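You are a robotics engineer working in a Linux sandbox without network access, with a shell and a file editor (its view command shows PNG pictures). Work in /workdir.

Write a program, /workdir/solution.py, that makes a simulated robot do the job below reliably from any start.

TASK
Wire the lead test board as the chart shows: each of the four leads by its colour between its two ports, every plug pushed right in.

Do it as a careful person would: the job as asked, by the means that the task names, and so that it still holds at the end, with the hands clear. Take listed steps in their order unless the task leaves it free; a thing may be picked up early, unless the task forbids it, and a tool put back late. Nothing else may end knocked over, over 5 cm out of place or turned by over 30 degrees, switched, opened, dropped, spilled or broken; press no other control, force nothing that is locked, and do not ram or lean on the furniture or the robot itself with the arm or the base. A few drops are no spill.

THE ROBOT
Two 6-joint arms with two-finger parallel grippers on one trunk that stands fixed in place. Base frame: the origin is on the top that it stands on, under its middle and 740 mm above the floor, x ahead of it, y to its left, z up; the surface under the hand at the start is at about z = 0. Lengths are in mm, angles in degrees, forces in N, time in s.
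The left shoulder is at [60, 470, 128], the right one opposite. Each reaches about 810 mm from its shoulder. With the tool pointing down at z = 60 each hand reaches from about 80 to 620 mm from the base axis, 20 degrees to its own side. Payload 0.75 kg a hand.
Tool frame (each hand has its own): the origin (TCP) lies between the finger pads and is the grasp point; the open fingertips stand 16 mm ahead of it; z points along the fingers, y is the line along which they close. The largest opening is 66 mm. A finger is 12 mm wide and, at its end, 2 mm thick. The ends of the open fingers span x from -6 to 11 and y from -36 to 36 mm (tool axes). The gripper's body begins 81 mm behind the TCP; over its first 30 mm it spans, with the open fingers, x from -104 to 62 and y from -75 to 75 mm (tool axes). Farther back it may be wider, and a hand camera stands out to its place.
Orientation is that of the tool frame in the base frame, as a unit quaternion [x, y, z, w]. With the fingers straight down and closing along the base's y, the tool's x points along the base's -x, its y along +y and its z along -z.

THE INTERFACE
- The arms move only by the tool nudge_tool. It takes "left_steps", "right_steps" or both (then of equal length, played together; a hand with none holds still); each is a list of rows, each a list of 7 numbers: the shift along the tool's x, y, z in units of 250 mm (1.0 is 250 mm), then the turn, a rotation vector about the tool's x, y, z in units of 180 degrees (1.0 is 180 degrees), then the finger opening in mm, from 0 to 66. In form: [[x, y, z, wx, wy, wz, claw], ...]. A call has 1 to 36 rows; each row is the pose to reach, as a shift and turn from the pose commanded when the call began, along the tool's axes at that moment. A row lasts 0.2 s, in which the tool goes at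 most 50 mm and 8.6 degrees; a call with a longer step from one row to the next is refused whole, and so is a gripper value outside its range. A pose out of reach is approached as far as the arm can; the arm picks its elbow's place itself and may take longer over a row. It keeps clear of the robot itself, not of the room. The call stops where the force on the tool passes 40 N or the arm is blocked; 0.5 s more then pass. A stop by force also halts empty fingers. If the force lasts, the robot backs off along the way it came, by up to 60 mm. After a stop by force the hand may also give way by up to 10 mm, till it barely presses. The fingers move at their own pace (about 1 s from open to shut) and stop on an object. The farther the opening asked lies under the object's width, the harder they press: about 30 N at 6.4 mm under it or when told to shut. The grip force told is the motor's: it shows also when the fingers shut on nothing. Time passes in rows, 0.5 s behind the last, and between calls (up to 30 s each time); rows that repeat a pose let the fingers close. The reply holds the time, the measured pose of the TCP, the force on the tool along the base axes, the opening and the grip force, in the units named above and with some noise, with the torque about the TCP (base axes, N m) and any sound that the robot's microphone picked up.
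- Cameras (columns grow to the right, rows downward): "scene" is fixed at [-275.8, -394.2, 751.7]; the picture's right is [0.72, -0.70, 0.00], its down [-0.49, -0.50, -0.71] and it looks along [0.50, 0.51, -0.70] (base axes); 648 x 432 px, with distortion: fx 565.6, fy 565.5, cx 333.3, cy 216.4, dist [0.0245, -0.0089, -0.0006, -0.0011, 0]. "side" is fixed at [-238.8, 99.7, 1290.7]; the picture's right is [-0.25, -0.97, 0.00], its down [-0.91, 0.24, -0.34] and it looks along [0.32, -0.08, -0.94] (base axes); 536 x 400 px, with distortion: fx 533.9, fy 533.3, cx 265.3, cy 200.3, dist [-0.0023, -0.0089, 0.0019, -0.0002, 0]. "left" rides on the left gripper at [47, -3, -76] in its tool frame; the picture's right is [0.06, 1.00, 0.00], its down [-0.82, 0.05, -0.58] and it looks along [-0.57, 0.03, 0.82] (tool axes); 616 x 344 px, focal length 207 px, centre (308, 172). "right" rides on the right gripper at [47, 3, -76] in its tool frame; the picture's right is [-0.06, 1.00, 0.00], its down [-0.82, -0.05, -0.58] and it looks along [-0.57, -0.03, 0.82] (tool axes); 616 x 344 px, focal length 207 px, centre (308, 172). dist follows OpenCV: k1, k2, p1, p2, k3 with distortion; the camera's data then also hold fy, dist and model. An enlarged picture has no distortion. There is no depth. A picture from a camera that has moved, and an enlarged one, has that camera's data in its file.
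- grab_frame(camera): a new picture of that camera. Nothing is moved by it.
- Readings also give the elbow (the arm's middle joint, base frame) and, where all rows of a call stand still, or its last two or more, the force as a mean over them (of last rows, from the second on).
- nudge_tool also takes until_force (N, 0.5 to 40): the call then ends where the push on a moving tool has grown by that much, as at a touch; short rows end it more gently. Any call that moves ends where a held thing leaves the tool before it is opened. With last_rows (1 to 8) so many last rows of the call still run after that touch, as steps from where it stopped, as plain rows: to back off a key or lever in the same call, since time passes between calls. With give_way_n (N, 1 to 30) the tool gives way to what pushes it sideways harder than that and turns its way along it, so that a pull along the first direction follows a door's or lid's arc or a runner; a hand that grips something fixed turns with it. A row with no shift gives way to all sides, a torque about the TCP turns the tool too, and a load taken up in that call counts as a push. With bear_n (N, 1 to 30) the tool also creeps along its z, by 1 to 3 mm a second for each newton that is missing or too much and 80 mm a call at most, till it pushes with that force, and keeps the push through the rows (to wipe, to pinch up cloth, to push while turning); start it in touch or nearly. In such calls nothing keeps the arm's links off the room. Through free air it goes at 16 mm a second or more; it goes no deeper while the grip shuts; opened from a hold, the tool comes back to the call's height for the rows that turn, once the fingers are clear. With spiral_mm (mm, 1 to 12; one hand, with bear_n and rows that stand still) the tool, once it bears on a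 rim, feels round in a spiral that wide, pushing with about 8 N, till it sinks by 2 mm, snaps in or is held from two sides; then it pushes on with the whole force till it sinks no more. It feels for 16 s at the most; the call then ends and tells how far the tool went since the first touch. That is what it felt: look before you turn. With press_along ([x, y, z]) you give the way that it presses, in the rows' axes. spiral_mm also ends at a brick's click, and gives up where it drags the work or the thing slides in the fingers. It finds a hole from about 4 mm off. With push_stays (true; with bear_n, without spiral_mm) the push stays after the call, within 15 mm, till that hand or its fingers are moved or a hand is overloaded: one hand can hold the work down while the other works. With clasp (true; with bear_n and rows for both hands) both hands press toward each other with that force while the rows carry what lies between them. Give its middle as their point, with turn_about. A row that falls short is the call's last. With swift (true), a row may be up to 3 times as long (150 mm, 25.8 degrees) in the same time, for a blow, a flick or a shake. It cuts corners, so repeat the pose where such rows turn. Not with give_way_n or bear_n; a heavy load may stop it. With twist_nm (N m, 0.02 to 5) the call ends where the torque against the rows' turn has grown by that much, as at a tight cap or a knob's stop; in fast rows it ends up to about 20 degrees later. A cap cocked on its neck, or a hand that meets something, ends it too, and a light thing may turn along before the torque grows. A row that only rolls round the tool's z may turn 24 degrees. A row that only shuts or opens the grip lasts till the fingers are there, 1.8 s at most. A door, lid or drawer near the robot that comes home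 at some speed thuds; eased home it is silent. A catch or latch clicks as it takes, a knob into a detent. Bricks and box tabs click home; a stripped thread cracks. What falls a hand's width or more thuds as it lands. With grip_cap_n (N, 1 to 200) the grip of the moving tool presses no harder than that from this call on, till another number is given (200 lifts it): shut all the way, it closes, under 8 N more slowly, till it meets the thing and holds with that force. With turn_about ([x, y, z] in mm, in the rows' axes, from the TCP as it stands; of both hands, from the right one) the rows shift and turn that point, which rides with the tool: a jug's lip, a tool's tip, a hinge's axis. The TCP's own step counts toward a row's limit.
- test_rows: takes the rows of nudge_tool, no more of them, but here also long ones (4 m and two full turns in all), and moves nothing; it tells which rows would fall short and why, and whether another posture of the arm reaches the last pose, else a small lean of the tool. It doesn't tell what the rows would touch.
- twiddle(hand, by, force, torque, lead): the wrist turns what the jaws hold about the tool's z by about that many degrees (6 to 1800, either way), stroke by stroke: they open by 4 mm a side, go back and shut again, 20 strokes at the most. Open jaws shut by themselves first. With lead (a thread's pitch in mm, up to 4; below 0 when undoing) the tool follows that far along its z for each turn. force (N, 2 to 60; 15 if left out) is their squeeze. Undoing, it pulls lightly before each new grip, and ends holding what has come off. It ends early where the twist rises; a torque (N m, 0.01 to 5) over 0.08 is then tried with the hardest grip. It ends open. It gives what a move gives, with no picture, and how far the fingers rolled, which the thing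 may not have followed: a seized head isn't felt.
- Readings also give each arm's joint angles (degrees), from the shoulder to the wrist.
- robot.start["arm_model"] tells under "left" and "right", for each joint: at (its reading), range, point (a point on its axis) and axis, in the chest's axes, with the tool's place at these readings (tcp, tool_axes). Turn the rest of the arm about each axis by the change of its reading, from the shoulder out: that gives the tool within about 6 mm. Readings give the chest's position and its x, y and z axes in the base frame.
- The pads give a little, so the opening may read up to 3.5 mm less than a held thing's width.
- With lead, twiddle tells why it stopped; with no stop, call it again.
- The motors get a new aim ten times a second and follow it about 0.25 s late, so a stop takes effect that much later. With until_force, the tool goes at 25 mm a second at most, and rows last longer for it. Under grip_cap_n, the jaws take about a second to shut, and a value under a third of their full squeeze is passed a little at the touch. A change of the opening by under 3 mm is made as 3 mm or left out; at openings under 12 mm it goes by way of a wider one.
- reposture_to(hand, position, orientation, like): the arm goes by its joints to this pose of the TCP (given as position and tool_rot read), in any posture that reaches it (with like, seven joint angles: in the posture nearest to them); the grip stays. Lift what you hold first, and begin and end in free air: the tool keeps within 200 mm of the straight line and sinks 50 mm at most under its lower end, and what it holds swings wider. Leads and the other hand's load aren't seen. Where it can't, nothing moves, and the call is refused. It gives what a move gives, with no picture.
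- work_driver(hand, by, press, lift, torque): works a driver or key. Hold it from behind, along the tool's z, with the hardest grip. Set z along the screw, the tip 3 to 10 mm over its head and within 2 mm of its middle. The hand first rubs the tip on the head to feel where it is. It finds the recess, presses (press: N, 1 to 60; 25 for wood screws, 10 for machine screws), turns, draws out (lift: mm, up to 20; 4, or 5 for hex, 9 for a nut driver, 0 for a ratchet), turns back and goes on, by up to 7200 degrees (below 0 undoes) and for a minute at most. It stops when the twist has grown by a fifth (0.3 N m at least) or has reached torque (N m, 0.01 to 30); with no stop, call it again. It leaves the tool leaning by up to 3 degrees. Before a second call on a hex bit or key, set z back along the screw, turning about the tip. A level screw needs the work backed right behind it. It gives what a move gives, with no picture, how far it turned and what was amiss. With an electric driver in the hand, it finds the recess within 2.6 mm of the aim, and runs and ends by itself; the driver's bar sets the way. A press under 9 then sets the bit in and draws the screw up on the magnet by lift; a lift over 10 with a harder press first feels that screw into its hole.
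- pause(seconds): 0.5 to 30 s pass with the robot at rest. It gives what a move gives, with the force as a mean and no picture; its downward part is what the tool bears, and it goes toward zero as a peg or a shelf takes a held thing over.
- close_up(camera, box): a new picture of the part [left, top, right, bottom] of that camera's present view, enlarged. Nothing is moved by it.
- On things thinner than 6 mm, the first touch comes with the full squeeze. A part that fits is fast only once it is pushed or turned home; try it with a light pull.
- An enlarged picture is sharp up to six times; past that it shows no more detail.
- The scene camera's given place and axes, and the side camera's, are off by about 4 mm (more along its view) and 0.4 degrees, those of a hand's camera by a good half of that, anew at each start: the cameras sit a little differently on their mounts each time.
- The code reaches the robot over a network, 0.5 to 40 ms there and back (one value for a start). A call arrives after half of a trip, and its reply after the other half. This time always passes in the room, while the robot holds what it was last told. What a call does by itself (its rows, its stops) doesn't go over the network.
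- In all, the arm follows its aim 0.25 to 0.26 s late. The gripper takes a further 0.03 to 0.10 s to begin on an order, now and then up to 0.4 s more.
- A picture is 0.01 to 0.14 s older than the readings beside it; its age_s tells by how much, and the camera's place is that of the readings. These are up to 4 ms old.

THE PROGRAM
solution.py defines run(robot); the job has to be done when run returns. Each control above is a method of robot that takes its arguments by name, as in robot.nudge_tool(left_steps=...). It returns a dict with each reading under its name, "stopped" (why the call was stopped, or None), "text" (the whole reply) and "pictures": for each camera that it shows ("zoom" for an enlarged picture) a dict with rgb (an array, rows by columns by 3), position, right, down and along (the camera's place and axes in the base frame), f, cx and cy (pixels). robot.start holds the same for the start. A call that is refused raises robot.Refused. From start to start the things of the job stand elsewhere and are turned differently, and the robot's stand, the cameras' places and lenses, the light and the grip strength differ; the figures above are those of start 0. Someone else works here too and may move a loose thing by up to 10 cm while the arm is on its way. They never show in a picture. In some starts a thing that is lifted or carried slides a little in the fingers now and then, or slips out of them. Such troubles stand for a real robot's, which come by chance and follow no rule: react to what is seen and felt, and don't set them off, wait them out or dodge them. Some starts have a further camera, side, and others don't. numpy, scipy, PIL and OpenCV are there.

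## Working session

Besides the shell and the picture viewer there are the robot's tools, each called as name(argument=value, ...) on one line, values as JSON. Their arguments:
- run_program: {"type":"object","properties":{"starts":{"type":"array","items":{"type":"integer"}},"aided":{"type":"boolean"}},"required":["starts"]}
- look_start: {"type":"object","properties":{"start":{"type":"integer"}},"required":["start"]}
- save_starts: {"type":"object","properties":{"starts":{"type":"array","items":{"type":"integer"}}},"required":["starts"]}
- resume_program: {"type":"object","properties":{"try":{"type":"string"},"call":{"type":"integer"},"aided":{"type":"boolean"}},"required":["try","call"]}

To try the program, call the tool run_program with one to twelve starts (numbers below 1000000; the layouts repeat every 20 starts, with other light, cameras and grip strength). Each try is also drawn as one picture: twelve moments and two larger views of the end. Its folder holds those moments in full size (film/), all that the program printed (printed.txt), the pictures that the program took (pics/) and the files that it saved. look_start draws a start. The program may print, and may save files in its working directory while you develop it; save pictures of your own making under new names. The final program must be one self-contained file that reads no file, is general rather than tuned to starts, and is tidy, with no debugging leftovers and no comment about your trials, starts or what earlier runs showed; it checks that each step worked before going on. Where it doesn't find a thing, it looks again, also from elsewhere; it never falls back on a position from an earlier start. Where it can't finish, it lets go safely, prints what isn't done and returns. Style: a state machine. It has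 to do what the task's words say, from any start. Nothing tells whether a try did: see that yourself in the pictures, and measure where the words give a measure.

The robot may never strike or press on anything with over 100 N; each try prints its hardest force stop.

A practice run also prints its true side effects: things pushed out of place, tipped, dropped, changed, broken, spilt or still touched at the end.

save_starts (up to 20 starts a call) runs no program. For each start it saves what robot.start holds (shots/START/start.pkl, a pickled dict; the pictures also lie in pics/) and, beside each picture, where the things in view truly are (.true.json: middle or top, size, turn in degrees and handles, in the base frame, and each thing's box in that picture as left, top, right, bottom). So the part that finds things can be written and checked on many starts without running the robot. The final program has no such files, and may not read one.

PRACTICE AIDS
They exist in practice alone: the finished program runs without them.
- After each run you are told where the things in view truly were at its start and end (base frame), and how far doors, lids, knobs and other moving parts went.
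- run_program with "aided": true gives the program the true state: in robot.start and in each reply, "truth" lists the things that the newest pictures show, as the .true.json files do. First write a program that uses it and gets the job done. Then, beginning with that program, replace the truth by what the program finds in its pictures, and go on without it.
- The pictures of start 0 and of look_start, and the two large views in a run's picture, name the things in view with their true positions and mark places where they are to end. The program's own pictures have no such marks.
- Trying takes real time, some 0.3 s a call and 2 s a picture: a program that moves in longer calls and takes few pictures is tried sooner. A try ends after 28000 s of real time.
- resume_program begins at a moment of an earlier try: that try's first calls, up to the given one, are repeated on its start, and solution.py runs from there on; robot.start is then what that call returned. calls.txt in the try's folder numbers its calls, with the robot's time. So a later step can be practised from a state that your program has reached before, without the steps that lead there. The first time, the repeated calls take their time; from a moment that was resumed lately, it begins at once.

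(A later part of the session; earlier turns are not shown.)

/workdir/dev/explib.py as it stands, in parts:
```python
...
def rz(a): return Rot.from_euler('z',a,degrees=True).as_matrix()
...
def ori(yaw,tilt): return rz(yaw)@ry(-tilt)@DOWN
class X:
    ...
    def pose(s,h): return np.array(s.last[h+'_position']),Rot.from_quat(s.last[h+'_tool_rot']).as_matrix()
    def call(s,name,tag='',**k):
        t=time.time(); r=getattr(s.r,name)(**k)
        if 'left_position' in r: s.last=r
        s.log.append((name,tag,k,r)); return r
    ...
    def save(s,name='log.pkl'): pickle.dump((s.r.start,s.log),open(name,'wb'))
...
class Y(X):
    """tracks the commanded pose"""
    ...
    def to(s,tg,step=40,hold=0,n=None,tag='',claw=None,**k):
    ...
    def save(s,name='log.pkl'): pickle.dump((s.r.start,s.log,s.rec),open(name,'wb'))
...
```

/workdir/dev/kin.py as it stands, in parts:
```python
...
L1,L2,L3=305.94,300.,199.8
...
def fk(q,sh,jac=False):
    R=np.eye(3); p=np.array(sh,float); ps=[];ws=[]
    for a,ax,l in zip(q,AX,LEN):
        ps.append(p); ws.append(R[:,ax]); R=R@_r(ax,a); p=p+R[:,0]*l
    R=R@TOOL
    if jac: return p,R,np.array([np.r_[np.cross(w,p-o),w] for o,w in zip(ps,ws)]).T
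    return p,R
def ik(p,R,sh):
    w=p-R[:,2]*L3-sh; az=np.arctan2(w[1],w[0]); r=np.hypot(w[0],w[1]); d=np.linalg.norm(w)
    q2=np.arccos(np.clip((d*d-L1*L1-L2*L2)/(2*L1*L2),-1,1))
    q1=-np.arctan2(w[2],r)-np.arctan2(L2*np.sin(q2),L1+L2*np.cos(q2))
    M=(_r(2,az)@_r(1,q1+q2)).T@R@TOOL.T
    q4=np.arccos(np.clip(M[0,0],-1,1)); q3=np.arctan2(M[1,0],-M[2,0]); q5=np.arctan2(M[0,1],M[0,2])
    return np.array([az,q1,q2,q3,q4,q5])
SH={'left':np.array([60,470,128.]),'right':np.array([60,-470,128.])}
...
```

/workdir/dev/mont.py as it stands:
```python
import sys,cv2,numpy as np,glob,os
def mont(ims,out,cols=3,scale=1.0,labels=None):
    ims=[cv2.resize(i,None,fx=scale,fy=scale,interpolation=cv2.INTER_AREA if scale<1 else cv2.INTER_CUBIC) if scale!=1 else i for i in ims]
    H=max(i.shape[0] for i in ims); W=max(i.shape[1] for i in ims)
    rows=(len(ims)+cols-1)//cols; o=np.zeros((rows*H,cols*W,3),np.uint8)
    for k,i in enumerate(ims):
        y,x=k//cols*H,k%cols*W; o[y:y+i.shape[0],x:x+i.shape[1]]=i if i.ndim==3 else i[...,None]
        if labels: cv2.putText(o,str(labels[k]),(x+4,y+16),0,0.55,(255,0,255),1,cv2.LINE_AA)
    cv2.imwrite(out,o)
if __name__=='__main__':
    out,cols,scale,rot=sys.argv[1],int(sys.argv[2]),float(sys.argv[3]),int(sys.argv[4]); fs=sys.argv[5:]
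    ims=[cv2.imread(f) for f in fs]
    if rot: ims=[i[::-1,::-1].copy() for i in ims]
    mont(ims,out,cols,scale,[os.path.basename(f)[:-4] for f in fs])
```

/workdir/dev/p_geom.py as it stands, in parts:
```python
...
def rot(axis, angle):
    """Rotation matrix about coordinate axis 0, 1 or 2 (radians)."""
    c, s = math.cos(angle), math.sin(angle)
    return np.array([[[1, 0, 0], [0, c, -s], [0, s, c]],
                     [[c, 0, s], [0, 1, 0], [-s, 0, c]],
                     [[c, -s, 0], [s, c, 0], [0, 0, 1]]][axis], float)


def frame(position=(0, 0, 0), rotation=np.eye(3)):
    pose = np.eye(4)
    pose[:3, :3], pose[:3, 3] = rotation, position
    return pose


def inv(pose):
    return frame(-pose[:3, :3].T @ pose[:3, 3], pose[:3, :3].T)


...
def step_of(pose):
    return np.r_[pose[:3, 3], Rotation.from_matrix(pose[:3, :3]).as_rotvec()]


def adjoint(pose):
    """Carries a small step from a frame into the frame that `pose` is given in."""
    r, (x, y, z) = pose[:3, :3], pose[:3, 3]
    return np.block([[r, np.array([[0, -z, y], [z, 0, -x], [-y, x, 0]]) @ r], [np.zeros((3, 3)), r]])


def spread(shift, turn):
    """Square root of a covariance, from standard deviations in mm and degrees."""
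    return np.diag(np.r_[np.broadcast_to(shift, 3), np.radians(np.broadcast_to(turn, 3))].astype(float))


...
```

```bash
cd /workdir/dev; cat > cal2.py <<'EOF'
import math,cv2,numpy as np,pickle
from scipy.spatial.transform import Rotation
exec(open('p_geom.py').read()); import kin
np.set_printoptions(precision=2, suppress=True, linewidth=190)
V,p=pickle.load(open('V3.pkl','rb'))
for run in('004_start19','003_start14'):
  for h in('left','right'):
    W=[v for v in V if v['run']==run and v['h']==h and v['sup']>.6 and v['n']>60]
    for v in W: v['tool']=frame(*kin.pose(v['read'],h))
    mount=frame((47,-3 if h=='left' else 3,-75.6),Rotation.from_euler('xyz',[-35.1,0,86.55 if h=='left' else 93.42],degrees=True).as_matrix())
    d=np.array([v['cam'][:3,3]-(v['tool']@mount)[:3,3] for v in W]); print(run,h,'cam-tool offset',d.mean(0),d.std(0))
    for v in W:
        t=v['cam']@inv(mount); v['q']=kin.ik(t[:3,3],t[:3,:3],kin.SH[h]); pp,R,J=kin.fk(v['q'],kin.SH[h],1); v['J']=J
    q0=np.mean([v['q'] for v in W],0)
    def feats(v,mode):
        c=v['cam']; A=adjoint(inv(c)); tp=(c@inv(mount))[:3,3]; J=v['J'].copy(); J[:3]+=np.cross(tp,J[3:].T).T; G=A@J*np.pi/180
        F=[G*2,spread(2,.3),adjoint(inv(c)@v['B'])@spread([2,2,1],[.1,.1,.5])]
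        if 'gain' in mode: F.append(G*(v['q']-q0)*1.)
        if 'quad' in mode: F.append(G*(v['q']-q0)**2*1.)
        if 'flex' in mode: F.append(G*v['J'][2]/300); 
        if 'cross' in mode: F+= [G*(v['q'][i]-q0[i])*.5 for i in range(6)]
        if 'tilt' in mode: F.append(adjoint(inv(c)@frame(kin.SH[h]))@spread(1,.5))
        if 'len' in mode:
            for i in(1,2): F.append(A[:,:3]@(rot(2,v['q'][0])@rot(1,v['q'][1:i+1].sum()))*1.)
        return np.hstack(F)
    for mode in('','gain','gain quad','flex','tilt','len','cross','gain flex tilt len'):
        F=[feats(v,mode) for v in W]; y=[step_of(inv(v['cam'])@v['B']@inv(v['T'])) for v in W]
        I=[np.linalg.inv(np.linalg.inv(v['info']+1e-6*np.eye(6))+spread(.2,.06)**2) for v in W]; w=np.ones(len(W))
        for it in range(4):
            x=np.linalg.solve(np.eye(F[0].shape[1])+sum(a*f.T@i@f for a,f,i in zip(w,F,I)),sum(a*f.T@i@b for a,f,i,b in zip(w,F,I,y)))
            m=np.array([(b-f@x)@i@(b-f@x) for f,i,b in zip(F,I,y)]); w=1/(1+m/12)
        print('  ',mode,'median chi2 %.1f'%np.median(m),'|x|2 %.1f'%(x@x), x[18:24] if mode=='gain' else '')
    print(np.round(m).astype(int))
EOF
python3 cal2.py
```

```text
004_start19 left cam-tool offset [0.27 1.11 0.17] [0.18 0.17 0.16]
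    median chi2 3.4 |x|2 4.8 
   gain median chi2 3.0 |x|2 3.0 [ 0.03 -0.04  0.1   0.23  0.17  0.04]
   gain quad median chi2 2.9 |x|2 2.9 
   flex median chi2 3.3 |x|2 2.9 
   tilt median chi2 3.1 |x|2 1.8 
   len median chi2 3.7 |x|2 6.5 
   cross median chi2 2.0 |x|2 3.2 
   gain flex tilt len median chi2 3.3 |x|2 3.7 
[  3   3   1   1   2   4   4   1   6   1   2   2 115   3 204   5   4   2   5   4   9   4  13   1]
004_start19 right cam-tool offset [-0.43  0.38 -0.37] [0.17 0.18 0.14]
    median chi2 8.7 |x|2 13.1 
   gain median chi2 6.0 |x|2 11.3 [ 0.12 -0.16 -0.03 -0.18 -0.03  0.06]
   gain quad median chi2 5.3 |x|2 10.4 
   flex median chi2 7.0 |x|2 10.4 
   tilt median chi2 7.3 |x|2 4.4 
   len median chi2 7.9 |x|2 16.8 
   cross median chi2 3.2 |x|2 8.4 
   gain flex tilt len median chi2 3.7 |x|2 8.4 
[  3   4   4   8   5  12 149   2  28 245 238 126   1   1   1   1   3   2   5   1  12  16   2 345   4]
003_start14 left cam-tool offset [-0.21 -0.47  0.11] [0.17 0.16 0.15]
    median chi2 2.9 |x|2 23.3 
   gain median chi2 2.3 |x|2 18.6 [ 0.14  0.17  0.09 -0.01  0.19  0.24]
   gain quad median chi2 2.2 |x|2 17.5 
   flex median chi2 2.5 |x|2 22.1 
   tilt median chi2 2.3 |x|2 11.7 
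   len median chi2 2.6 |x|2 25.0 
   cross median chi2 2.1 |x|2 8.9 
   gain flex tilt len median chi2 2.2 |x|2 8.7 
[2 2 1 2 4 1 3 3 1 3 2 1 2 2 3 3 6 3 4 2 1 2 1 3 1 1 1 1 1 2]
003_start14 right cam-tool offset [ 0.31 -0.56 -0.19] [0.12 0.16 0.16]
    median chi2 4.0 |x|2 27.7 
   gain median chi2 4.4 |x|2 22.3 [-0.16  0.27  0.22 -0.03  0.19 -0.05]
   gain quad median chi2 4.0 |x|2 22.5 
   flex median chi2 4.3 |x|2 23.3 
   tilt median chi2 3.8 |x|2 11.6 
   len median chi2 4.0 |x|2 28.5 
   cross median chi2 2.2 |x|2 17.6 
   gain flex tilt len median chi2 3.1 |x|2 12.2 
[  4   1   3   4   3   2  11   7   4   3   4   2   2   3   6   2   3   3   3   9 421   1   3   4   4   3   1   1   5   2]
```

```bash
cd /workdir/dev; cat > lag1.py <<'EOF'
from kin import *; import pickle,cv2
np.set_printoptions(precision=2, suppress=True, linewidth=190)
img=np.full((4*230,6*300,3),255,np.uint8); row=0
for run in('004_start19','003_start14'):
  st,log,rec=pickle.load(open(f'../runs/{run}/log.pkl','rb'))
  for h in('left','right'):
    Q=np.array([ik(*pose(r,h),SH[h]) for t,c,r in rec]); C=np.array([ik(*c[h],SH[h]) for t,c,r in rec])
    dq=np.degrees(np.diff(Q,axis=0)); lag=np.degrees(C-Q)[1:]; Q=Q[1:]; print(run,h)
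    for j in range(6):
        m=(abs(dq[:,j])>.25)&(abs(lag[:,j])<4); s=np.sign(dq[m,j]); g=[0*Q[:,0],np.cos(Q[:,1])*.6+.4*np.cos(Q[:,1]+Q[:,2]),np.cos(Q[:,1]+Q[:,2])][j if j<3 else 0][m]
        A=np.c_[np.ones(m.sum()),s,g-g.mean(),s*(g-g.mean())]; x=np.linalg.lstsq(A,lag[m,j],rcond=1e-3)[0]; print('  j',j,m.sum(),x,'g %.2f'%g.mean(),'res %.3f'%(lag[m,j]-A@x).std())
        for a,b in zip(dq[:,j],lag[:,j]): cv2.circle(img,(int(j*300+150+np.sign(a)*np.sqrt(abs(a))*25),int(row*230+115-b*50)),2,(200,0,0),-1)
        cv2.line(img,(j*300,row*230+115),(j*300+290,row*230+115),(0,0,255)); cv2.line(img,(j*300+150,row*230+15),(j*300+150,row*230+215),(0,0,255))
    row+=1
cv2.imwrite('../v/a.png',img)
EOF
python3 lag1.py
```

```text
004_start19 left
  j 0 28 [-0.03  0.11  0.    0.  ] g 0.00 res 0.235
  j 1 27 [-0.02  0.54 -0.51  0.15] g 0.61 res 1.008
  j 2 27 [-1.18  0.12 -3.49 -1.72] g 0.90 res 0.976
  j 3 24 [-0.3   0.04  0.    0.  ] g 0.00 res 0.205
  j 4 27 [0.5  0.12 0.   0.  ] g 0.00 res 0.528
  j 5 27 [0.4  0.03 0.   0.  ] g 0.00 res 0.418
004_start19 right
  j 0 28 [ 0.42 -0.17  0.    0.  ] g 0.00 res 0.862
  j 1 21 [ 0.05  0.4  -2.87  3.7 ] g 0.58 res 1.431
  j 2 19 [-0.74  0.22 -4.06 -3.46] g 0.91 res 0.882
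  j 3 27 [ 0.23 -0.02  0.    0.  ] g 0.00 res 0.293
  j 4 27 [0.76 0.06 0.   0.  ] g 0.00 res 1.068
  j 5 27 [ 0.11 -0.34  0.    0.  ] g 0.00 res 0.968
003_start14 left
  j 0 73 [0.02 0.1  0.   0.  ] g 0.00 res 0.148
  j 1 45 [-0.53  0.85 -2.43  0.58] g 0.50 res 0.159
  j 2 97 [-0.42  0.32 -2.79 -0.  ] g 0.90 res 0.220
  j 3 62 [-0.05  0.08  0.    0.  ] g 0.00 res 0.217
  j 4 96 [0.18 0.2  0.   0.  ] g 0.00 res 0.217
  j 5 93 [0.1  0.18 0.   0.  ] g 0.00 res 0.270
003_start14 right
  j 0 78 [-0.08  0.16  0.    0.  ] g 0.00 res 0.145
  j 1 54 [-0.42  0.9  -2.63  0.94] g 0.46 res 0.268
  j 2 105 [-0.42  0.33 -1.16  1.04] g 0.90 res 0.177
  j 3 62 [0.02 0.13 0.   0.  ] g 0.00 res 0.195
  j 4 100 [0.14 0.18 0.   0.  ] g 0.00 res 0.207
  j 5 100 [-0.09  0.18  0.    0.  ] g 0.00 res 0.225
```

View /workdir/v/a.png

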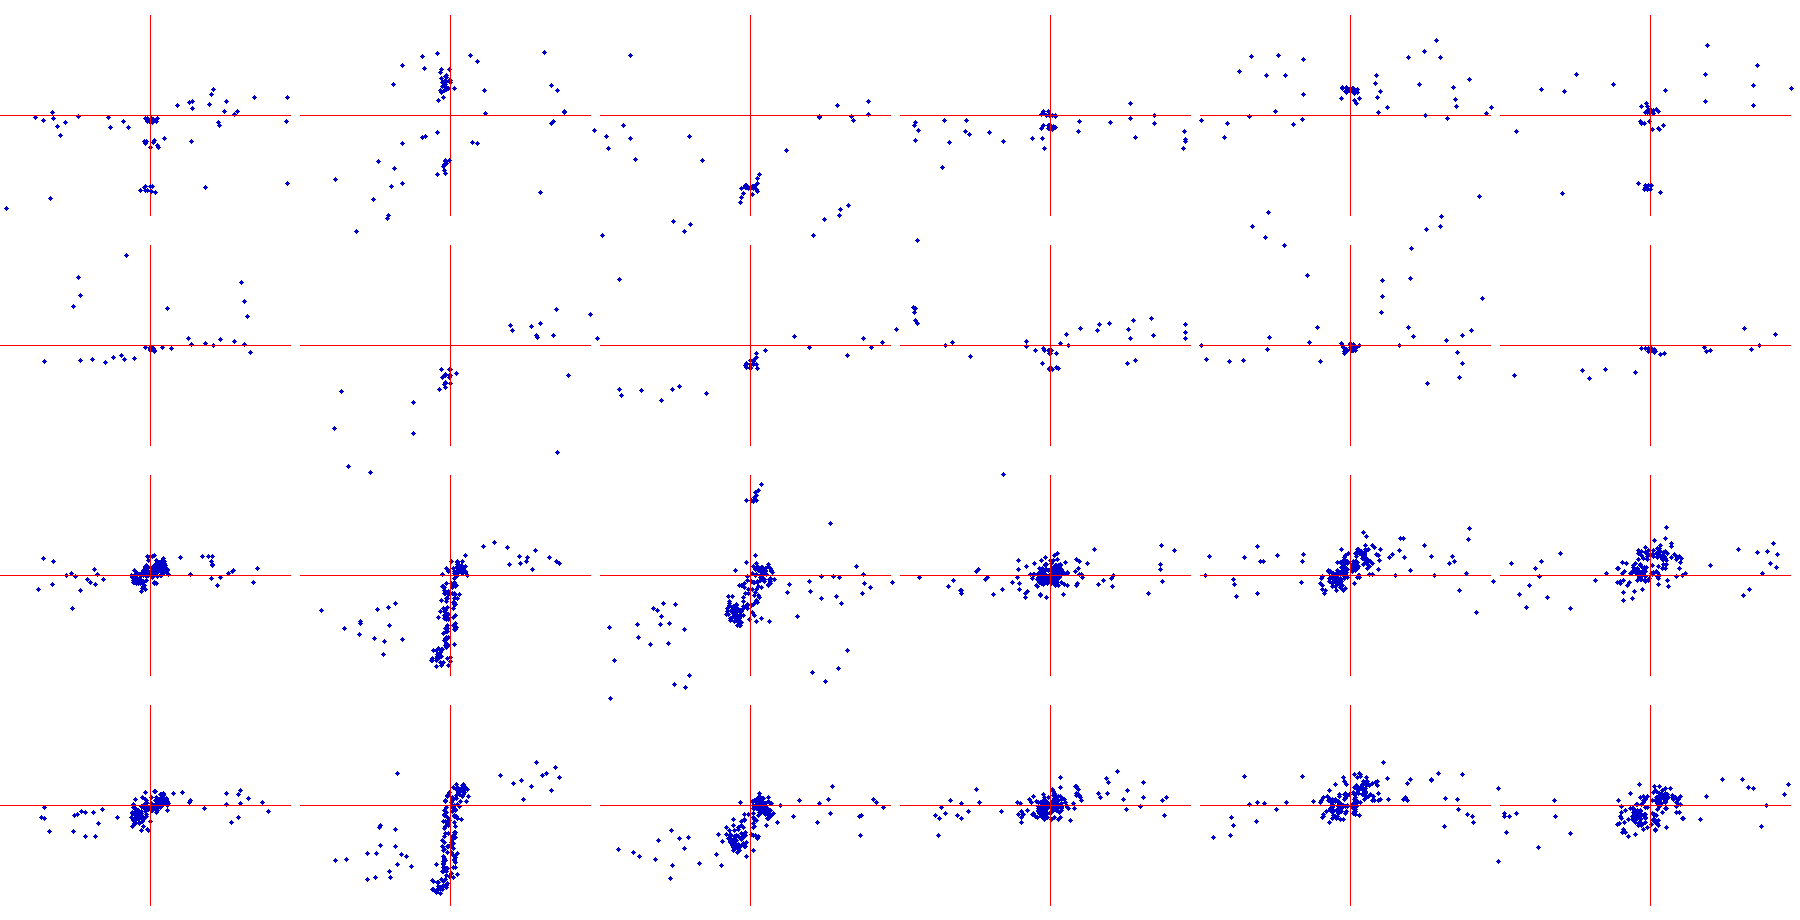

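```bash
cd /workdir/dev; cat > lag2.py <<'EOF'
from kin import *; import pickle,cv2
np.set_printoptions(precision=2, suppress=True, linewidth=190)
st,log,rec=pickle.load(open(f'../runs/004_start19/log.pkl','rb'))
for k,(t,c,r) in enumerate(rec[:34:2]):
    s=''
    for h in('left','right'):
        p,R=pose(r,h); s+=f"{c[h][0].round()} {p-c[h][0]} {np.degrees(Rot.from_matrix(R@c[h][1].T).as_rotvec())} | "
    print(s,[l[:90] for l in r['text'].split('\n') if not l.startswith(('left_','right_','chest','head','time','left j','right j'))])
print(set(l[:110] for t,c,r in rec for l in r['text'].split('\n') if not l.startswith(('left_','right_','chest','head','time','left j','right j'))))
st,log,rec=pickle.load(open(f'../runs/003_start14/log.pkl','rb'))
for t,c,r in rec[:8]: print(r['left_position'],r['left_tool_rot'],r['left_joint angles'],r['left_elbow'],r['chest position'])
EOF
python3 lag2.py
```

```text
[234. 279. 230.] [ 1.4 -1.7 -4.3] [ 0.58  0.55 -0.01] | [ 234. -281.  230.] [ 0.4  1.9 -3.5] [-0.68  0.89 -0.12] |  []
[300. 289. 106.] [-3.18  0.99 -8.4 ] [0.66 0.95 0.38] | [ 234. -281.  230.] [-0.3  0.7 -4.9] [-0.92  0.66 -0.05] |  []
[321. 254.  68.] [-1.8  0.2 -7.6] [1.   0.59 0.25] | [ 234. -281.  230.] [-0.6  0.4 -5.2] [-0.92  0.66 -0.05] |  []
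[321. 282.  68.] [-1.8 -0.3 -7.4] [0.86 0.59 0.33] | [ 234. -281.  230.] [-0.6  0.4 -5.3] [-0.92  0.66 -0.05] |  []
[300. 132. 106.] [ -0.68  -0.01 -11.9 ] [1.45 0.5  0.07] | [ 234. -281.  230.] [-0.8  0.2 -5.3] [-0.81  0.66 -0.03] |  []
[321.  97.  68.] [ -1.9   1.2 -14.6] [1.78 0.71 0.44] | [ 234. -281.  230.] [-0.9  0.1 -5.2] [-0.81  0.66 -0.03] |  []
[321. 124.  68.] [ -1.1   1.2 -13.8] [1.75 0.71 0.08] | [ 234. -281.  230.] [-0.9  0.1 -5.1] [-0.81  0.66 -0.03] |  []
[300. -43. 106.] [ -1.38   0.79 -22.7 ] [2.17 0.58 0.22] | [ 234. -281.  230.] [-1.   0.  -4.9] [-0.7   0.55 -0.01] |  []
[ 321. -106.   68.] [ 1.8  6.3 -4.6] [ 0.39 -0.13  0.33] | [ 234. -281.  230.] [-1.   0.  -4.8] [-0.7   0.55 -0.01] |  ['left hand out of reach, approached as far as the arm can: row 2 (row 2: joint 2 at its end']
[234. 279. 230.] [ 0.2  1.9 -5. ] [ 0.47 -0.15 -0.03] | [ 234. -281.  230.] [-0.9  0.  -4.9] [-0.81  0.55 -0.03] |  []
[234. 279. 230.] [-0.5  3.3 -5.3] [ 0.47 -0.04 -0.03] | [ 300. -211.  106.] [-2.28 -3.51 -2.  ] [-0.33  0.11  0.11] |  []
[234. 279. 230.] [-0.9  4.  -5.5] [ 0.47 -0.04 -0.03] | [ 321. -246.   68.] [-2.1 -3.8 -1.8] [-0.11 -0.02 -0.03] |  []
[234. 279. 230.] [-1.   4.2 -5.5] [ 0.47 -0.04 -0.03] | [ 321. -218.   68.] [-2.7 -4.  -1.8] [-0.33  0.23 -0.08] |  []
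[234. 279. 230.] [-1.   4.1 -5.4] [ 0.47 -0.04 -0.03] | [300. -43. 106.] [-2.48 -2.21 -3.1 ] [-0.73  0.    0.76] |  []
[234. 279. 230.] [-1.1  4.3 -5.3] [ 0.45 -0.04  0.08] | [321. -78.  68.] [-1.5 -4.  -3.3] [-0.44  0.23 -0.11] |  []
[234. 279. 230.] [-1.1  4.4 -5.2] [ 0.34 -0.04  0.06] | [321. -50.  68.] [-1.  -4.2 -2.9] [-0.31 -0.02 -0.19] |  []
[234. 279. 230.] [-1.1  4.5 -5. ] [ 0.34 -0.04  0.06] | [300.  62. 106.] [ -1.88  -1.39 -24.1 ] [-2.49  0.49 -0.28] |  []
{'right hand out of reach, approached as far as the arm can: row 2 (row 2: the arm is stretched; short by 6.0 mm', 'left hand out of reach, approached as far as the arm can: row 2 (row 2: joint 2 at its end (1 is at the should'}
[316.6, 158.9, 245.4] [0.001, 1.0, 0.005, -0.004] [50.5, 9.3, 0.0, 74.8, 0.0, 96.6, 50.4] [128.2, 387.1, 414.0] [-0.1, -0.2, 128.1]
[316.5, 159.0, 245.3] [0.001, 1.0, 0.005, -0.004] [50.5, 9.3, 0.0, 74.8, 0.0, 96.6, 50.4] [128.2, 387.1, 414.0] [-0.1, -0.2, 128.1]
[284.4, 139.9, 198.3] [0.001, 0.984, 0.011, 0.18] [65.3, 2.1, 0.0, 95.6, -19.9, 75.3, 69.0] [90.1, 405.8, 426.0] [-0.1, -0.2, 128.1]
[323.5, 141.2, 91.0] [0.0, 0.982, -0.003, 0.188] [60.0, 10.1, 0.0, 106.9, -23.2, 53.8, 72.2] [116.2, 374.1, 412.9] [-0.1, -0.2, 128.1]
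[323.5, 141.4, 89.8] [0.001, 0.982, -0.002, 0.188] [59.9, 10.2, 0.0, 107.0, -23.2, 53.6, 72.2] [115.9, 373.2, 412.9] [-0.1, -0.2, 128.1]
[323.4, 141.7, 89.4] [0.001, 0.982, -0.002, 0.188] [59.9, 10.2, 0.0, 107.1, -23.2, 53.6, 72.2] [115.9, 373.2, 412.9] [-0.1, -0.2, 128.1]
[323.4, 142.1, 88.7] [0.001, 0.982, -0.001, 0.188] [59.9, 10.3, 0.0, 107.2, -23.2, 53.6, 72.2] [115.9, 373.2, 412.9] [-0.1, -0.2, 128.1]
[323.4, 142.8, 87.2] [0.002, 0.982, 0.0, 0.187] [59.9, 10.4, 0.0, 107.3, -23.3, 53.5, 72.2] [117.1, 373.1, 412.0] [-0.1, -0.2, 128.1]
```

```bash
cd /workdir/dev; cat > e4.py <<'EOF'
def run(robot):
    x=Y(robot)
    T={t['name']:t for t in robot.start['truth']}
    b=T['lead test board']; psi=b['yaw']+90; c=np.array(b['centre'][:2]+[0]); B=lambda *p: c+rz(psi)@np.array(p,float)
    park={'left':(np.array([250,300,230.]),ori(0,10)),'right':(np.array([250,-300,230.]),ori(0,10))}
    rng=np.random.default_rng(int(c[0]))
    for h in park:
        r=x.call('reposture_to',hand=h,position=park[h][0].tolist(),orientation=Rot.from_matrix(park[h][1]).as_quat().tolist(),like=x.last[h+'_joint angles'])
        x.cmd[h]=park[h]; x.rec.append(('rep',dict(x.cmd),r)); print(r['time_s'],r[h+'_position'],r[h+'_tool_rot'],r['stopped'],r['text'].split('\n')[0])
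    for h,sg in(('left',1),('right',-1)):
        x.to({h:(B(-60,sg*100,150),ori(psi,0))})
        x.to({h:(B(-60,sg*100,80),ori(psi-sg*80,0))},hold=2)
        for w in(66,40,17,10):
            x.to({h:x.cmd[h]},claw=w,hold=5,tag='claw'); x.call('grab_frame',('finger',w),camera=h); x.call('close_up',('finger',w),camera=h,box=[205,95,411,210])
        x.to({h:(B(-60,sg*100,150),ori(psi,0))},claw=66)
        n=0
        while n<16:
            p=B(rng.uniform(-140,20),sg*rng.uniform(-110,290),rng.uniform(70,130)); R=ori(psi-sg*rng.uniform(-10,90),rng.uniform(10,25))
            q=np.degrees(ik(p,R,SH[h]))
            if q[2]<25 or q[1]>-14 or q[4]>115 or q[4]<25 or (sg*p[1]>250 and p[0]<200): continue
            n+=1; x.to({h:(p,R)},hold=2,step=25,tag='rand')
            for k in range(2):
                x.to({h:(p+rng.normal(0,7,3).clip(-10,10),Rot.from_rotvec(rng.normal(0,1,3),degrees=True).as_matrix()@R)},hold=2,n=3,tag='small')
        x.to({h:park[h]})
    x.save()
EOF
cat explib.py kin.py e4.py > ../solution.py
```

```text
(no output)
```

run_program(starts=[5,10,13], aided=true)

```text
start 5: the program ran to its end; ended at 209 s after 130 calls; force stops 0; side effects: none; picture: runs/005_start5/film.png
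truly, at the start (base frame, mm): red lead middle [186.0, -227.0, 10.0]; red wide plug middle [161.0, -84.0, 13.0], turned 1.0 degrees; red narrow plug middle [205.0, -83.0, 13.0], turned 1.0 degrees; yellow lead middle [179.0, 201.0, 10.0]; yellow wide plug middle [159.0, 57.0, 13.0], turned -179.0 degrees; yellow barrel plug middle [203.0, 57.0, 14.0], turned -179.0 degrees; blue lead middle [275.0, 202.0, 10.0]; blue wide plug middle [255.0, 59.0, 13.0], turned -179.0 degrees; blue narrow plug middle [299.0, 58.0, 13.0], turned -179.0 degrees; green lead middle [282.0, -225.0, 10.0]; green jack plug middle [257.0, -79.0, 14.0], turned 1.0 degrees; green jack plug middle [301.0, -78.0, 14.0], turned 1.0 degrees; lead test board middle [290.0, -11.0, 69.0], turned -89.0 degrees; wiring chart middle [580.0, 6.0, 133.0], turned -92.0 degrees; blue polishing cloth middle [359.0, 524.0, 18.0], its own corners [[299.0, 597.0, 9.0], [337.0, 515.0, 1.0], [346.0, 469.0, 4.0], [412.0, 604.0, 1.0]], 26% lying open
truly, at the end (base frame, mm): red lead middle [186.0, -227.0, 10.0]; red wide plug middle [161.0, -84.0, 13.0], turned 1.0 degrees; red narrow plug middle [205.0, -83.0, 13.0], turned 1.0 degrees; yellow lead middle [179.0, 201.0, 10.0]; yellow wide plug middle [159.0, 57.0, 13.0], turned -179.0 degrees; yellow barrel plug middle [203.0, 57.0, 14.0], turned -179.0 degrees; blue lead middle [275.0, 202.0, 10.0]; blue wide plug middle [255.0, 59.0, 13.0], turned -179.0 degrees; blue narrow plug middle [299.0, 58.0, 13.0], turned -179.0 degrees; green lead middle [282.0, -225.0, 10.0]; green jack plug middle [257.0, -79.0, 14.0], turned 1.0 degrees; green jack plug middle [301.0, -78.0, 14.0], turned 1.0 degrees; blue polishing cloth middle [359.0, 524.0, 18.0],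 its own corners [[299.0, 597.0, 9.0], [337.0, 515.0, 1.0], [346.0, 469.0, 4.0], [412.0, 604.0, 1.0]], 26% lying open; lead test board middle [290.0, -11.0, 69.0], turned -89.0 degrees; purple t-shirt middle [418.0, -568.0, 44.0], its own corners (two of the hem, then the upper outer ends) [[512.0, -560.0, 4.0], [408.0, -587.0, 2.0], [499.0, -439.0, 12.0], [487.0, -627.0, 1.0]], the middle of its top edge [308.0, -536.0, 4.0], 12% lying open
1.5 [250.1, 297.5, 224.5] [0.001, 0.997, 0.009, 0.075] None time_s: 1.5
3.1 [250.7, -297.9, 225.2] [-0.001, 0.997, -0.008, 0.078] None time_s: 3.1

start 10: the program ran to its end; ended at 208 s after 130 calls; force stops 0; side effects: none; picture: runs/005_start10/film.png
truly, at the start (base frame, mm): red lead middle [198.0, -213.0, 10.0]; red wide plug middle [174.0, -70.0, 13.0], turned 1.0 degrees; red narrow plug middle [218.0, -68.0, 13.0], turned 1.0 degrees; yellow lead middle [193.0, 216.0, 10.0]; yellow wide plug middle [173.0, 72.0, 13.0], turned -179.0 degrees; yellow barrel plug middle [217.0, 72.0, 14.0], turned -179.0 degrees; blue lead middle [289.0, 216.0, 10.0]; blue wide plug middle [269.0, 73.0, 13.0], turned -179.0 degrees; blue narrow plug middle [313.0, 72.0, 13.0], turned -179.0 degrees; green lead middle [294.0, -211.0, 10.0]; green jack plug middle [270.0, -65.0, 14.0], turned 1.0 degrees; green jack plug middle [314.0, -64.0, 14.0], turned 1.0 degrees; lead test board middle [303.0, 2.0, 69.0], turned -89.0 degrees; wiring chart middle [585.0, 7.0, 133.0], turned -90.0 degrees
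truly, at the end (base frame, mm): red lead middle [198.0, -213.0, 10.0]; red wide plug middle [174.0, -70.0, 13.0], turned 1.0 degrees; red narrow plug middle [218.0, -68.0, 13.0], turned 1.0 degrees; yellow lead middle [193.0, 216.0, 10.0]; yellow wide plug middle [173.0, 72.0, 13.0], turned -179.0 degrees; yellow barrel plug middle [217.0, 72.0, 14.0], turned -179.0 degrees; blue lead middle [289.0, 216.0, 10.0]; blue wide plug middle [269.0, 73.0, 13.0], turned -179.0 degrees; blue narrow plug middle [313.0, 72.0, 13.0], turned -179.0 degrees; green lead middle [294.0, -211.0, 10.0]; green jack plug middle [270.0, -65.0, 14.0], turned 1.0 degrees; green jack plug middle [314.0, -64.0, 14.0], turned 1.0 degrees; blue polishing cloth middle [358.0, 524.0, 18.0], its own corners [[299.0, 597.0, 9.0], [337.0, 515.0, 1.0], [346.0, 469.0, 4.0], [412.0, 604.0, 1.0]], 26% lying open; lead test board middle [303.0, 2.0, 69.0], turned -89.0 degrees; purple t-shirt middle [419.0, -567.0, 44.0], its own corners (two of the hem, then the upper outer ends) [[512.0, -559.0, 4.0], [408.0, -586.0, 2.0], [499.0, -439.0, 12.0], [487.0, -627.0, 1.0]], the middle of its top edge [308.0, -536.0, 4.0], 12% lying open
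1.8 [250.4, 297.7, 224.6] [0.001, 0.997, 0.008, 0.076] None time_s: 1.8
3.4 [250.5, -297.1, 224.7] [-0.001, 0.997, -0.007, 0.077] None time_s: 3.4

start 13: the program ran to its end; ended at 209 s after 130 calls; force stops 0; side effects: none; picture: runs/005_start13/film.png
truly, at the start (base frame, mm): red lead middle [212.0, -239.0, 10.0]; red wide plug middle [195.0, -95.0, 13.0], turned -2.0 degrees; red narrow plug middle [239.0, -96.0, 13.0], turned -2.0 degrees; yellow lead middle [227.0, 189.0, 10.0]; yellow wide plug middle [200.0, 46.0, 13.0], turned 178.0 degrees; yellow barrel plug middle [244.0, 44.0, 14.0], turned 178.0 degrees; blue lead middle [323.0, 185.0, 10.0]; blue wide plug middle [296.0, 42.0, 13.0], turned 178.0 degrees; blue narrow plug middle [340.0, 40.0, 13.0], turned 178.0 degrees; green lead middle [308.0, -243.0, 10.0]; green jack plug middle [291.0, -95.0, 14.0], turned -2.0 degrees; green jack plug middle [335.0, -97.0, 14.0], turned -2.0 degrees; lead test board middle [328.0, -29.0, 69.0], turned -92.0 degrees; wiring chart middle [636.0, -59.0, 133.0], turned -89.0 degrees
truly, at the end (base frame, mm): red lead middle [212.0, -239.0, 10.0]; red wide plug middle [195.0, -95.0, 13.0], turned -2.0 degrees; red narrow plug middle [239.0, -96.0, 13.0], turned -2.0 degrees; yellow lead middle [227.0, 189.0, 10.0]; yellow wide plug middle [200.0, 46.0, 13.0], turned 178.0 degrees; yellow barrel plug middle [244.0, 44.0, 14.0], turned 178.0 degrees; blue lead middle [323.0, 185.0, 10.0]; blue wide plug middle [296.0, 42.0, 13.0], turned 178.0 degrees; blue narrow plug middle [340.0, 40.0, 13.0], turned 178.0 degrees; green lead middle [308.0, -243.0, 10.0]; green jack plug middle [291.0, -95.0, 14.0], turned -2.0 degrees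; green jack plug middle [335.0, -97.0, 14.0], turned -2.0 degrees; blue polishing cloth middle [409.0, 474.0, 18.0], its own corners [[349.0, 547.0, 9.0], [387.0, 465.0, 1.0], [396.0, 419.0, 4.0], [462.0, 554.0, 1.0]], 26% lying open; lead test board middle [328.0, -29.0, 69.0], turned -92.0 degrees; purple t-shirt middle [468.0, -618.0, 44.0], its own corners (two of the hem, then the upper outer ends) [[562.0, -610.0, 4.0], [458.0, -637.0, 2.0], [549.0, -489.0, 12.0], [537.0, -677.0, 1.0]], the middle of its top edge [358.0, -586.0, 4.0], 12% lying open
2.0 [250.1, 297.5, 224.6] [-0.001, 0.997, 0.007, 0.075] None time_s: 2.0
3.4 [250.7, -297.3, 225.8] [-0.001, 0.997, -0.008, 0.077] None time_s: 3.4
```

```bash
cd /workdir/dev; cat > lag3.py <<'EOF'
from kin import *; import pickle,cv2
np.set_printoptions(precision=2, suppress=True, linewidth=190)
img=np.full((2*450,6*300,3),255,np.uint8); AL={j:[] for j in range(6)}
for ri,run in enumerate(('005_start5','005_start10','005_start13')):
  st,log,rec=pickle.load(open(f'../runs/{run}/log.pkl','rb'))
  print(run,set(l[:60] for t,c,r in rec for l in r['text'].split('\n') if not l.startswith(('left_','right_','chest','head','time','left j','right j'))))
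  for h in('left','right'):
    Q=np.array([ik(*pose(r,h),SH[h]) for t,c,r in rec]); C=np.array([ik(*c[h],SH[h]) for t,c,r in rec])
    dq=np.degrees(np.diff(Q,axis=0)); lag=np.degrees(C-Q)[1:]; Q=Q[1:]; Js=np.array([fk(q,SH[h],1)[2] for q in Q]); big=np.array([t=='rand' for t,c,r in rec[1:]]); s_=''
    for j in range(6):
        m=(abs(dq[:,j])>.2)&(abs(lag[:,j])<5); m[:2]=False; s=np.sign(dq[:,j]); g=-Js[:,2,j]/500 
        if j==1: g=g*.5+.5*(L1*np.cos(Q[:,1])+L2*np.cos(Q[:,1]+Q[:,2]))/500
        if j==2: g=g*.5+.5*(L2*np.cos(Q[:,1]+Q[:,2]))/500
        A=np.c_[np.ones(len(s)),s,g,s*g][m]; y=lag[m,j]; AL[j].append((A,y,big[m],Q[m],Js[m]))
        for a,b,c,bb in zip(g[m],y,s[m],big[m]): cv2.circle(img,(int(j*300+(20+a*220 if j in(1,2) else 150+a*250+c*20)),int((h=='right')*450+100-b*85)),2 if bb else 1,[(200,0,0),(0,150,0),(0,0,200)][ri],-1 if c>0 else 1)
        cv2.line(img,(j*300,(h=='right')*450+100),(j*300+290,(h=='right')*450+100),(0,0,0))
for j in range(6):
    A=np.vstack([a[0] for a in AL[j]]); y=np.concatenate([a[1] for a in AL[j]]); big=np.concatenate([a[2] for a in AL[j]]); x=np.linalg.lstsq(A,y,rcond=1e-3)[0]; r=y-A@x
    print(j,x,'res %.3f'%r.std(),'big-small band %.2f'%((r*A[:,1])[big].mean()-(r*A[:,1])[~big].mean()),'per arm band',np.array([((a[1]-a[0]@x)*a[0][:,1]).mean() for a in AL[j]]),'centre',np.array([((a[1]-a[0]@x)).mean() for a in AL[j]]))
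cv2.imwrite('../v/a.png',img)
from mont import mont
st,log,rec=pickle.load(open(f'../runs/005_start5/log.pkl','rb'))
ims=[list(r['pictures'].values())[0]['rgb'][...,::-1] for n,t,k,r in log if n in('grab_frame','close_up')]
mont([ims[i] for i in (0,1,4,5,6,7)],'../v/b.png',2,1.3)
EOF
python3 lag3.py
```

```text
005_start5 set()
005_start10 set()
005_start13 set()
0 [-0.02  0.16  0.    0.  ] res 0.149 big-small band -0.01 per arm band [-0.   -0.02  0.03 -0.    0.01 -0.  ] centre [ 0.01 -0.06  0.05 -0.   -0.    0.02]
1 [ 0.17  0.3  -1.57  0.83] res 0.237 big-small band -0.01 per arm band [-0.05  0.04  0.01  0.02  0.04 -0.07] centre [-0.01 -0.01 -0.07 -0.02 -0.02  0.11]
2 [ 0.4   0.71 -1.36 -0.56] res 0.279 big-small band 0.05 per arm band [-0.14  0.06 -0.04  0.03 -0.    0.09] centre [ 0.02  0.03  0.09  0.01 -0.03 -0.12]
3 [ 0.02  0.13 -1.08  0.26] res 0.189 big-small band -0.07 per arm band [-0.    0.06 -0.05  0.04  0.   -0.05] centre [ 0.01  0.06 -0.03 -0.04  0.   -0.01]
4 [ 0.08  0.19 -0.92  0.02] res 0.253 big-small band -0.05 per arm band [-0.01  0.05 -0.07 -0.02  0.02  0.03] centre [-0.04 -0.01 -0.04 -0.01  0.04  0.07]
5 [-0.    0.17 -0.   -0.  ] res 0.267 big-small band -0.04 per arm band [ 0.03 -0.02 -0.01  0.06 -0.01 -0.05] centre [-0.04 -0.08  0.05  0.04 -0.03  0.07]
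```

View /workdir/v/b.png

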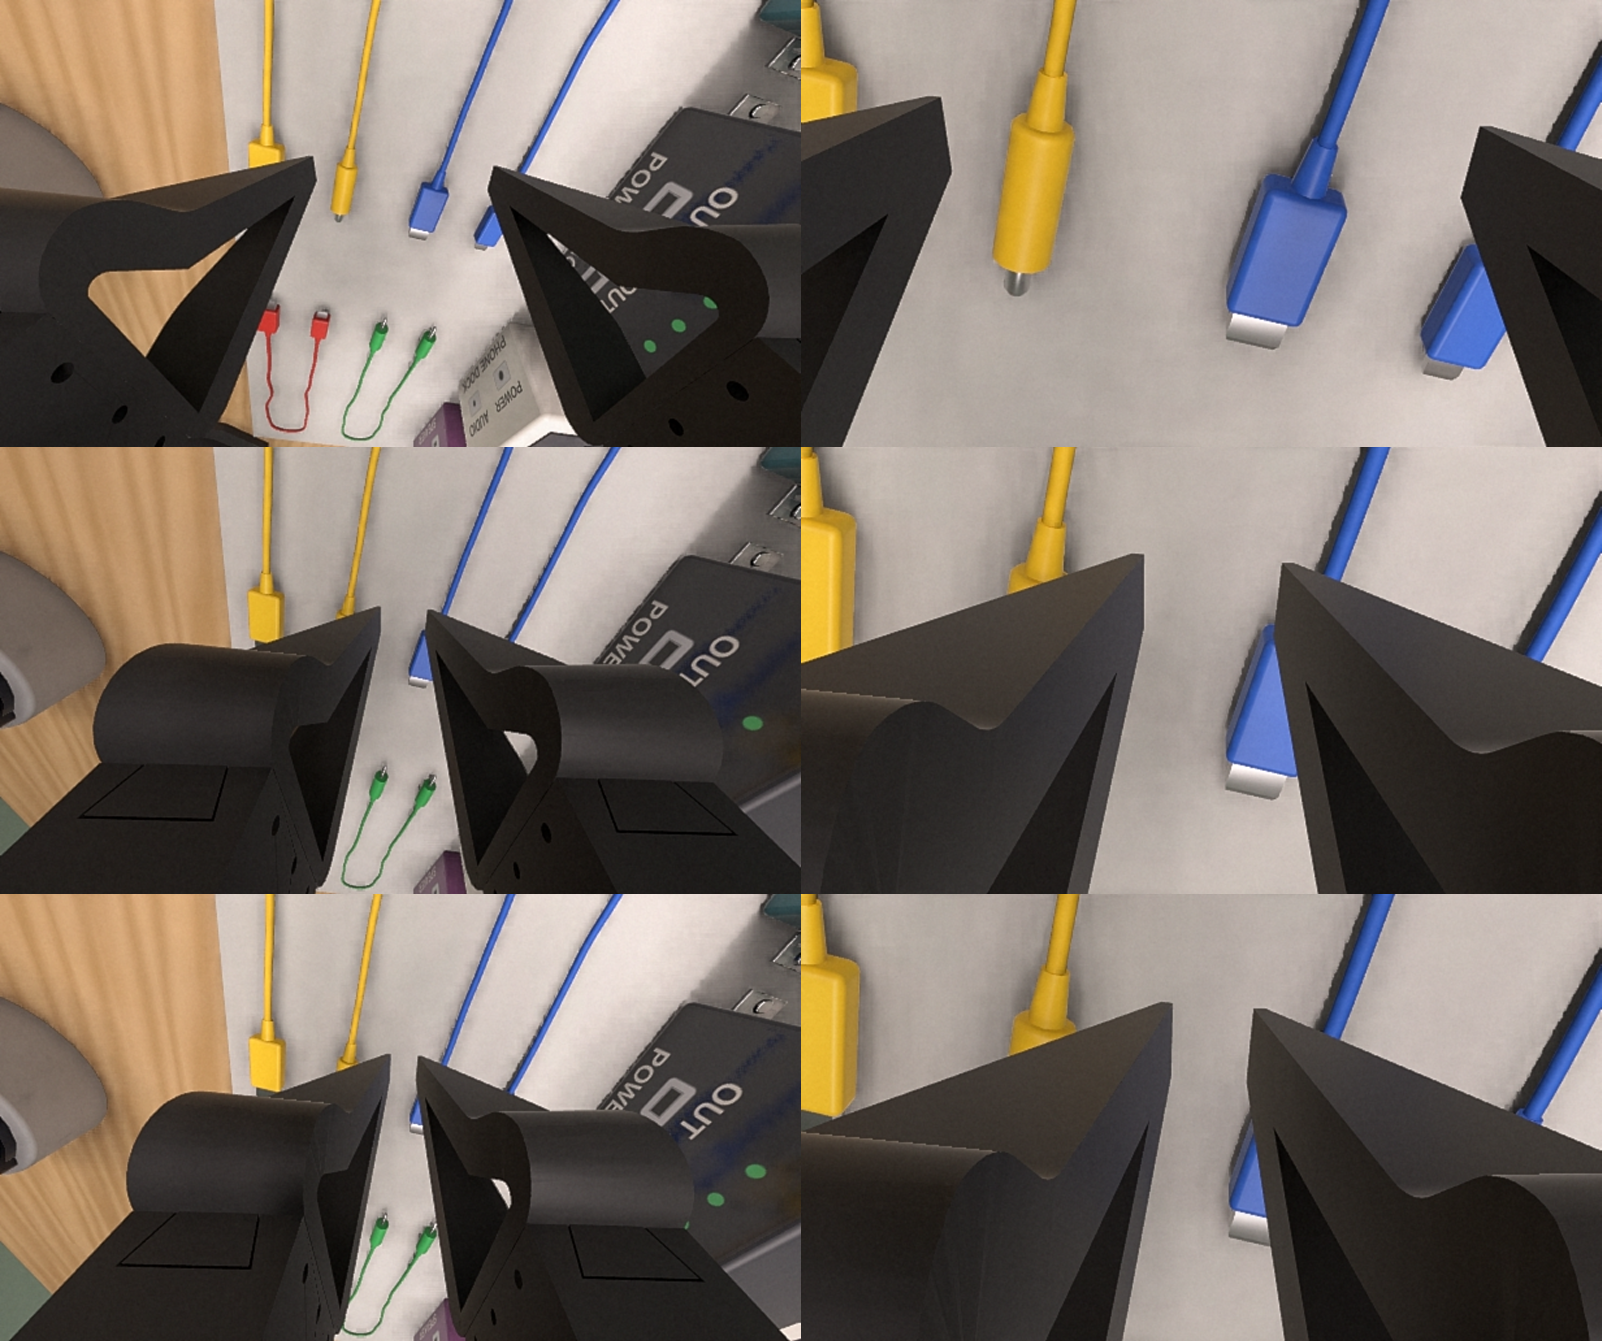

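```bash
cd /workdir/dev; cat > lag4.py <<'EOF'
from kin import *; import pickle,cv2
np.set_printoptions(precision=2, suppress=True, linewidth=190)
st,log,rec=pickle.load(open(f'../runs/003_start14/log.pkl','rb'))
img=np.full((2*300,6*300,3),255,np.uint8)
for r_,h in enumerate(('left','right')):
  S=[(ik(*pose(r,h),SH[h]),ik(*c[h],SH[h]),t) for t,c,r in rec if t[:2] in('ax','ro')]
  Q=np.degrees([s[0] for s in S]); C=np.degrees([s[1] for s in S]); m=C.mean(0)
  for j in range(6):
    pts=np.c_[j*300+150+(C[:,j]-m[j])*50,r_*300+150-(Q[:,j]-m[j])*50]
    ok=(abs(pts[:,0]-j*300-150)<150)&(abs(pts[:,1]-r_*300-150)<150)
    for k in range(1,len(pts)):
        if ok[k] and ok[k-1]: cv2.line(img,tuple(pts[k-1].astype(int)),tuple(pts[k].astype(int)),(200,0,0) if C[k,j]>C[k-1,j] else (0,0,220),1,cv2.LINE_AA); cv2.circle(img,tuple(pts[k].astype(int)),2,(0,0,0),-1)
cv2.imwrite('../v/a.png',img)
st,log,rec=pickle.load(open(f'../runs/005_start5/log.pkl','rb'))
for t,c,r in rec[3:9]: print(t,np.degrees(ik(*c['left'],SH['left'])-ik(*pose(r,'left'),SH['left'])),r['left_joint angles'],r['left_gripper_width'])
EOF
python3 lag4.py
```

```text
 [-0.01 -0.23 -0.05 -0.17 -0.18  0.25] [66.3, 16.7, 0.0, 97.0, -0.2, 66.8, -12.5] 65.9
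claw [-0.01 -0.22 -0.14 -0.17 -0.1   0.25] [66.3, 16.7, 0.0, 97.0, -0.2, 66.8, -12.5] 65.9
claw [-0.08 -0.28 -0.19  0.   -0.05  0.12] [66.2, 16.8, 0.0, 97.1, 0.0, 66.8, -12.7] 40.1
claw [-0.07 -0.3  -0.19 -0.11 -0.07  0.17] [66.2, 16.8, 0.0, 97.1, -0.1, 66.8, -12.7] 16.9
claw [-0.07 -0.35 -0.16  0.06 -0.1   0.11] [66.2, 16.8, 0.0, 97.1, 0.1, 66.8, -12.8] 10.1
 [ 0.07 -2.35 -0.6   0.05  0.18 -0.37] [66.3, 14.8, 0.0, 89.3, 0.1, 78.6, 66.8] 65.7
```

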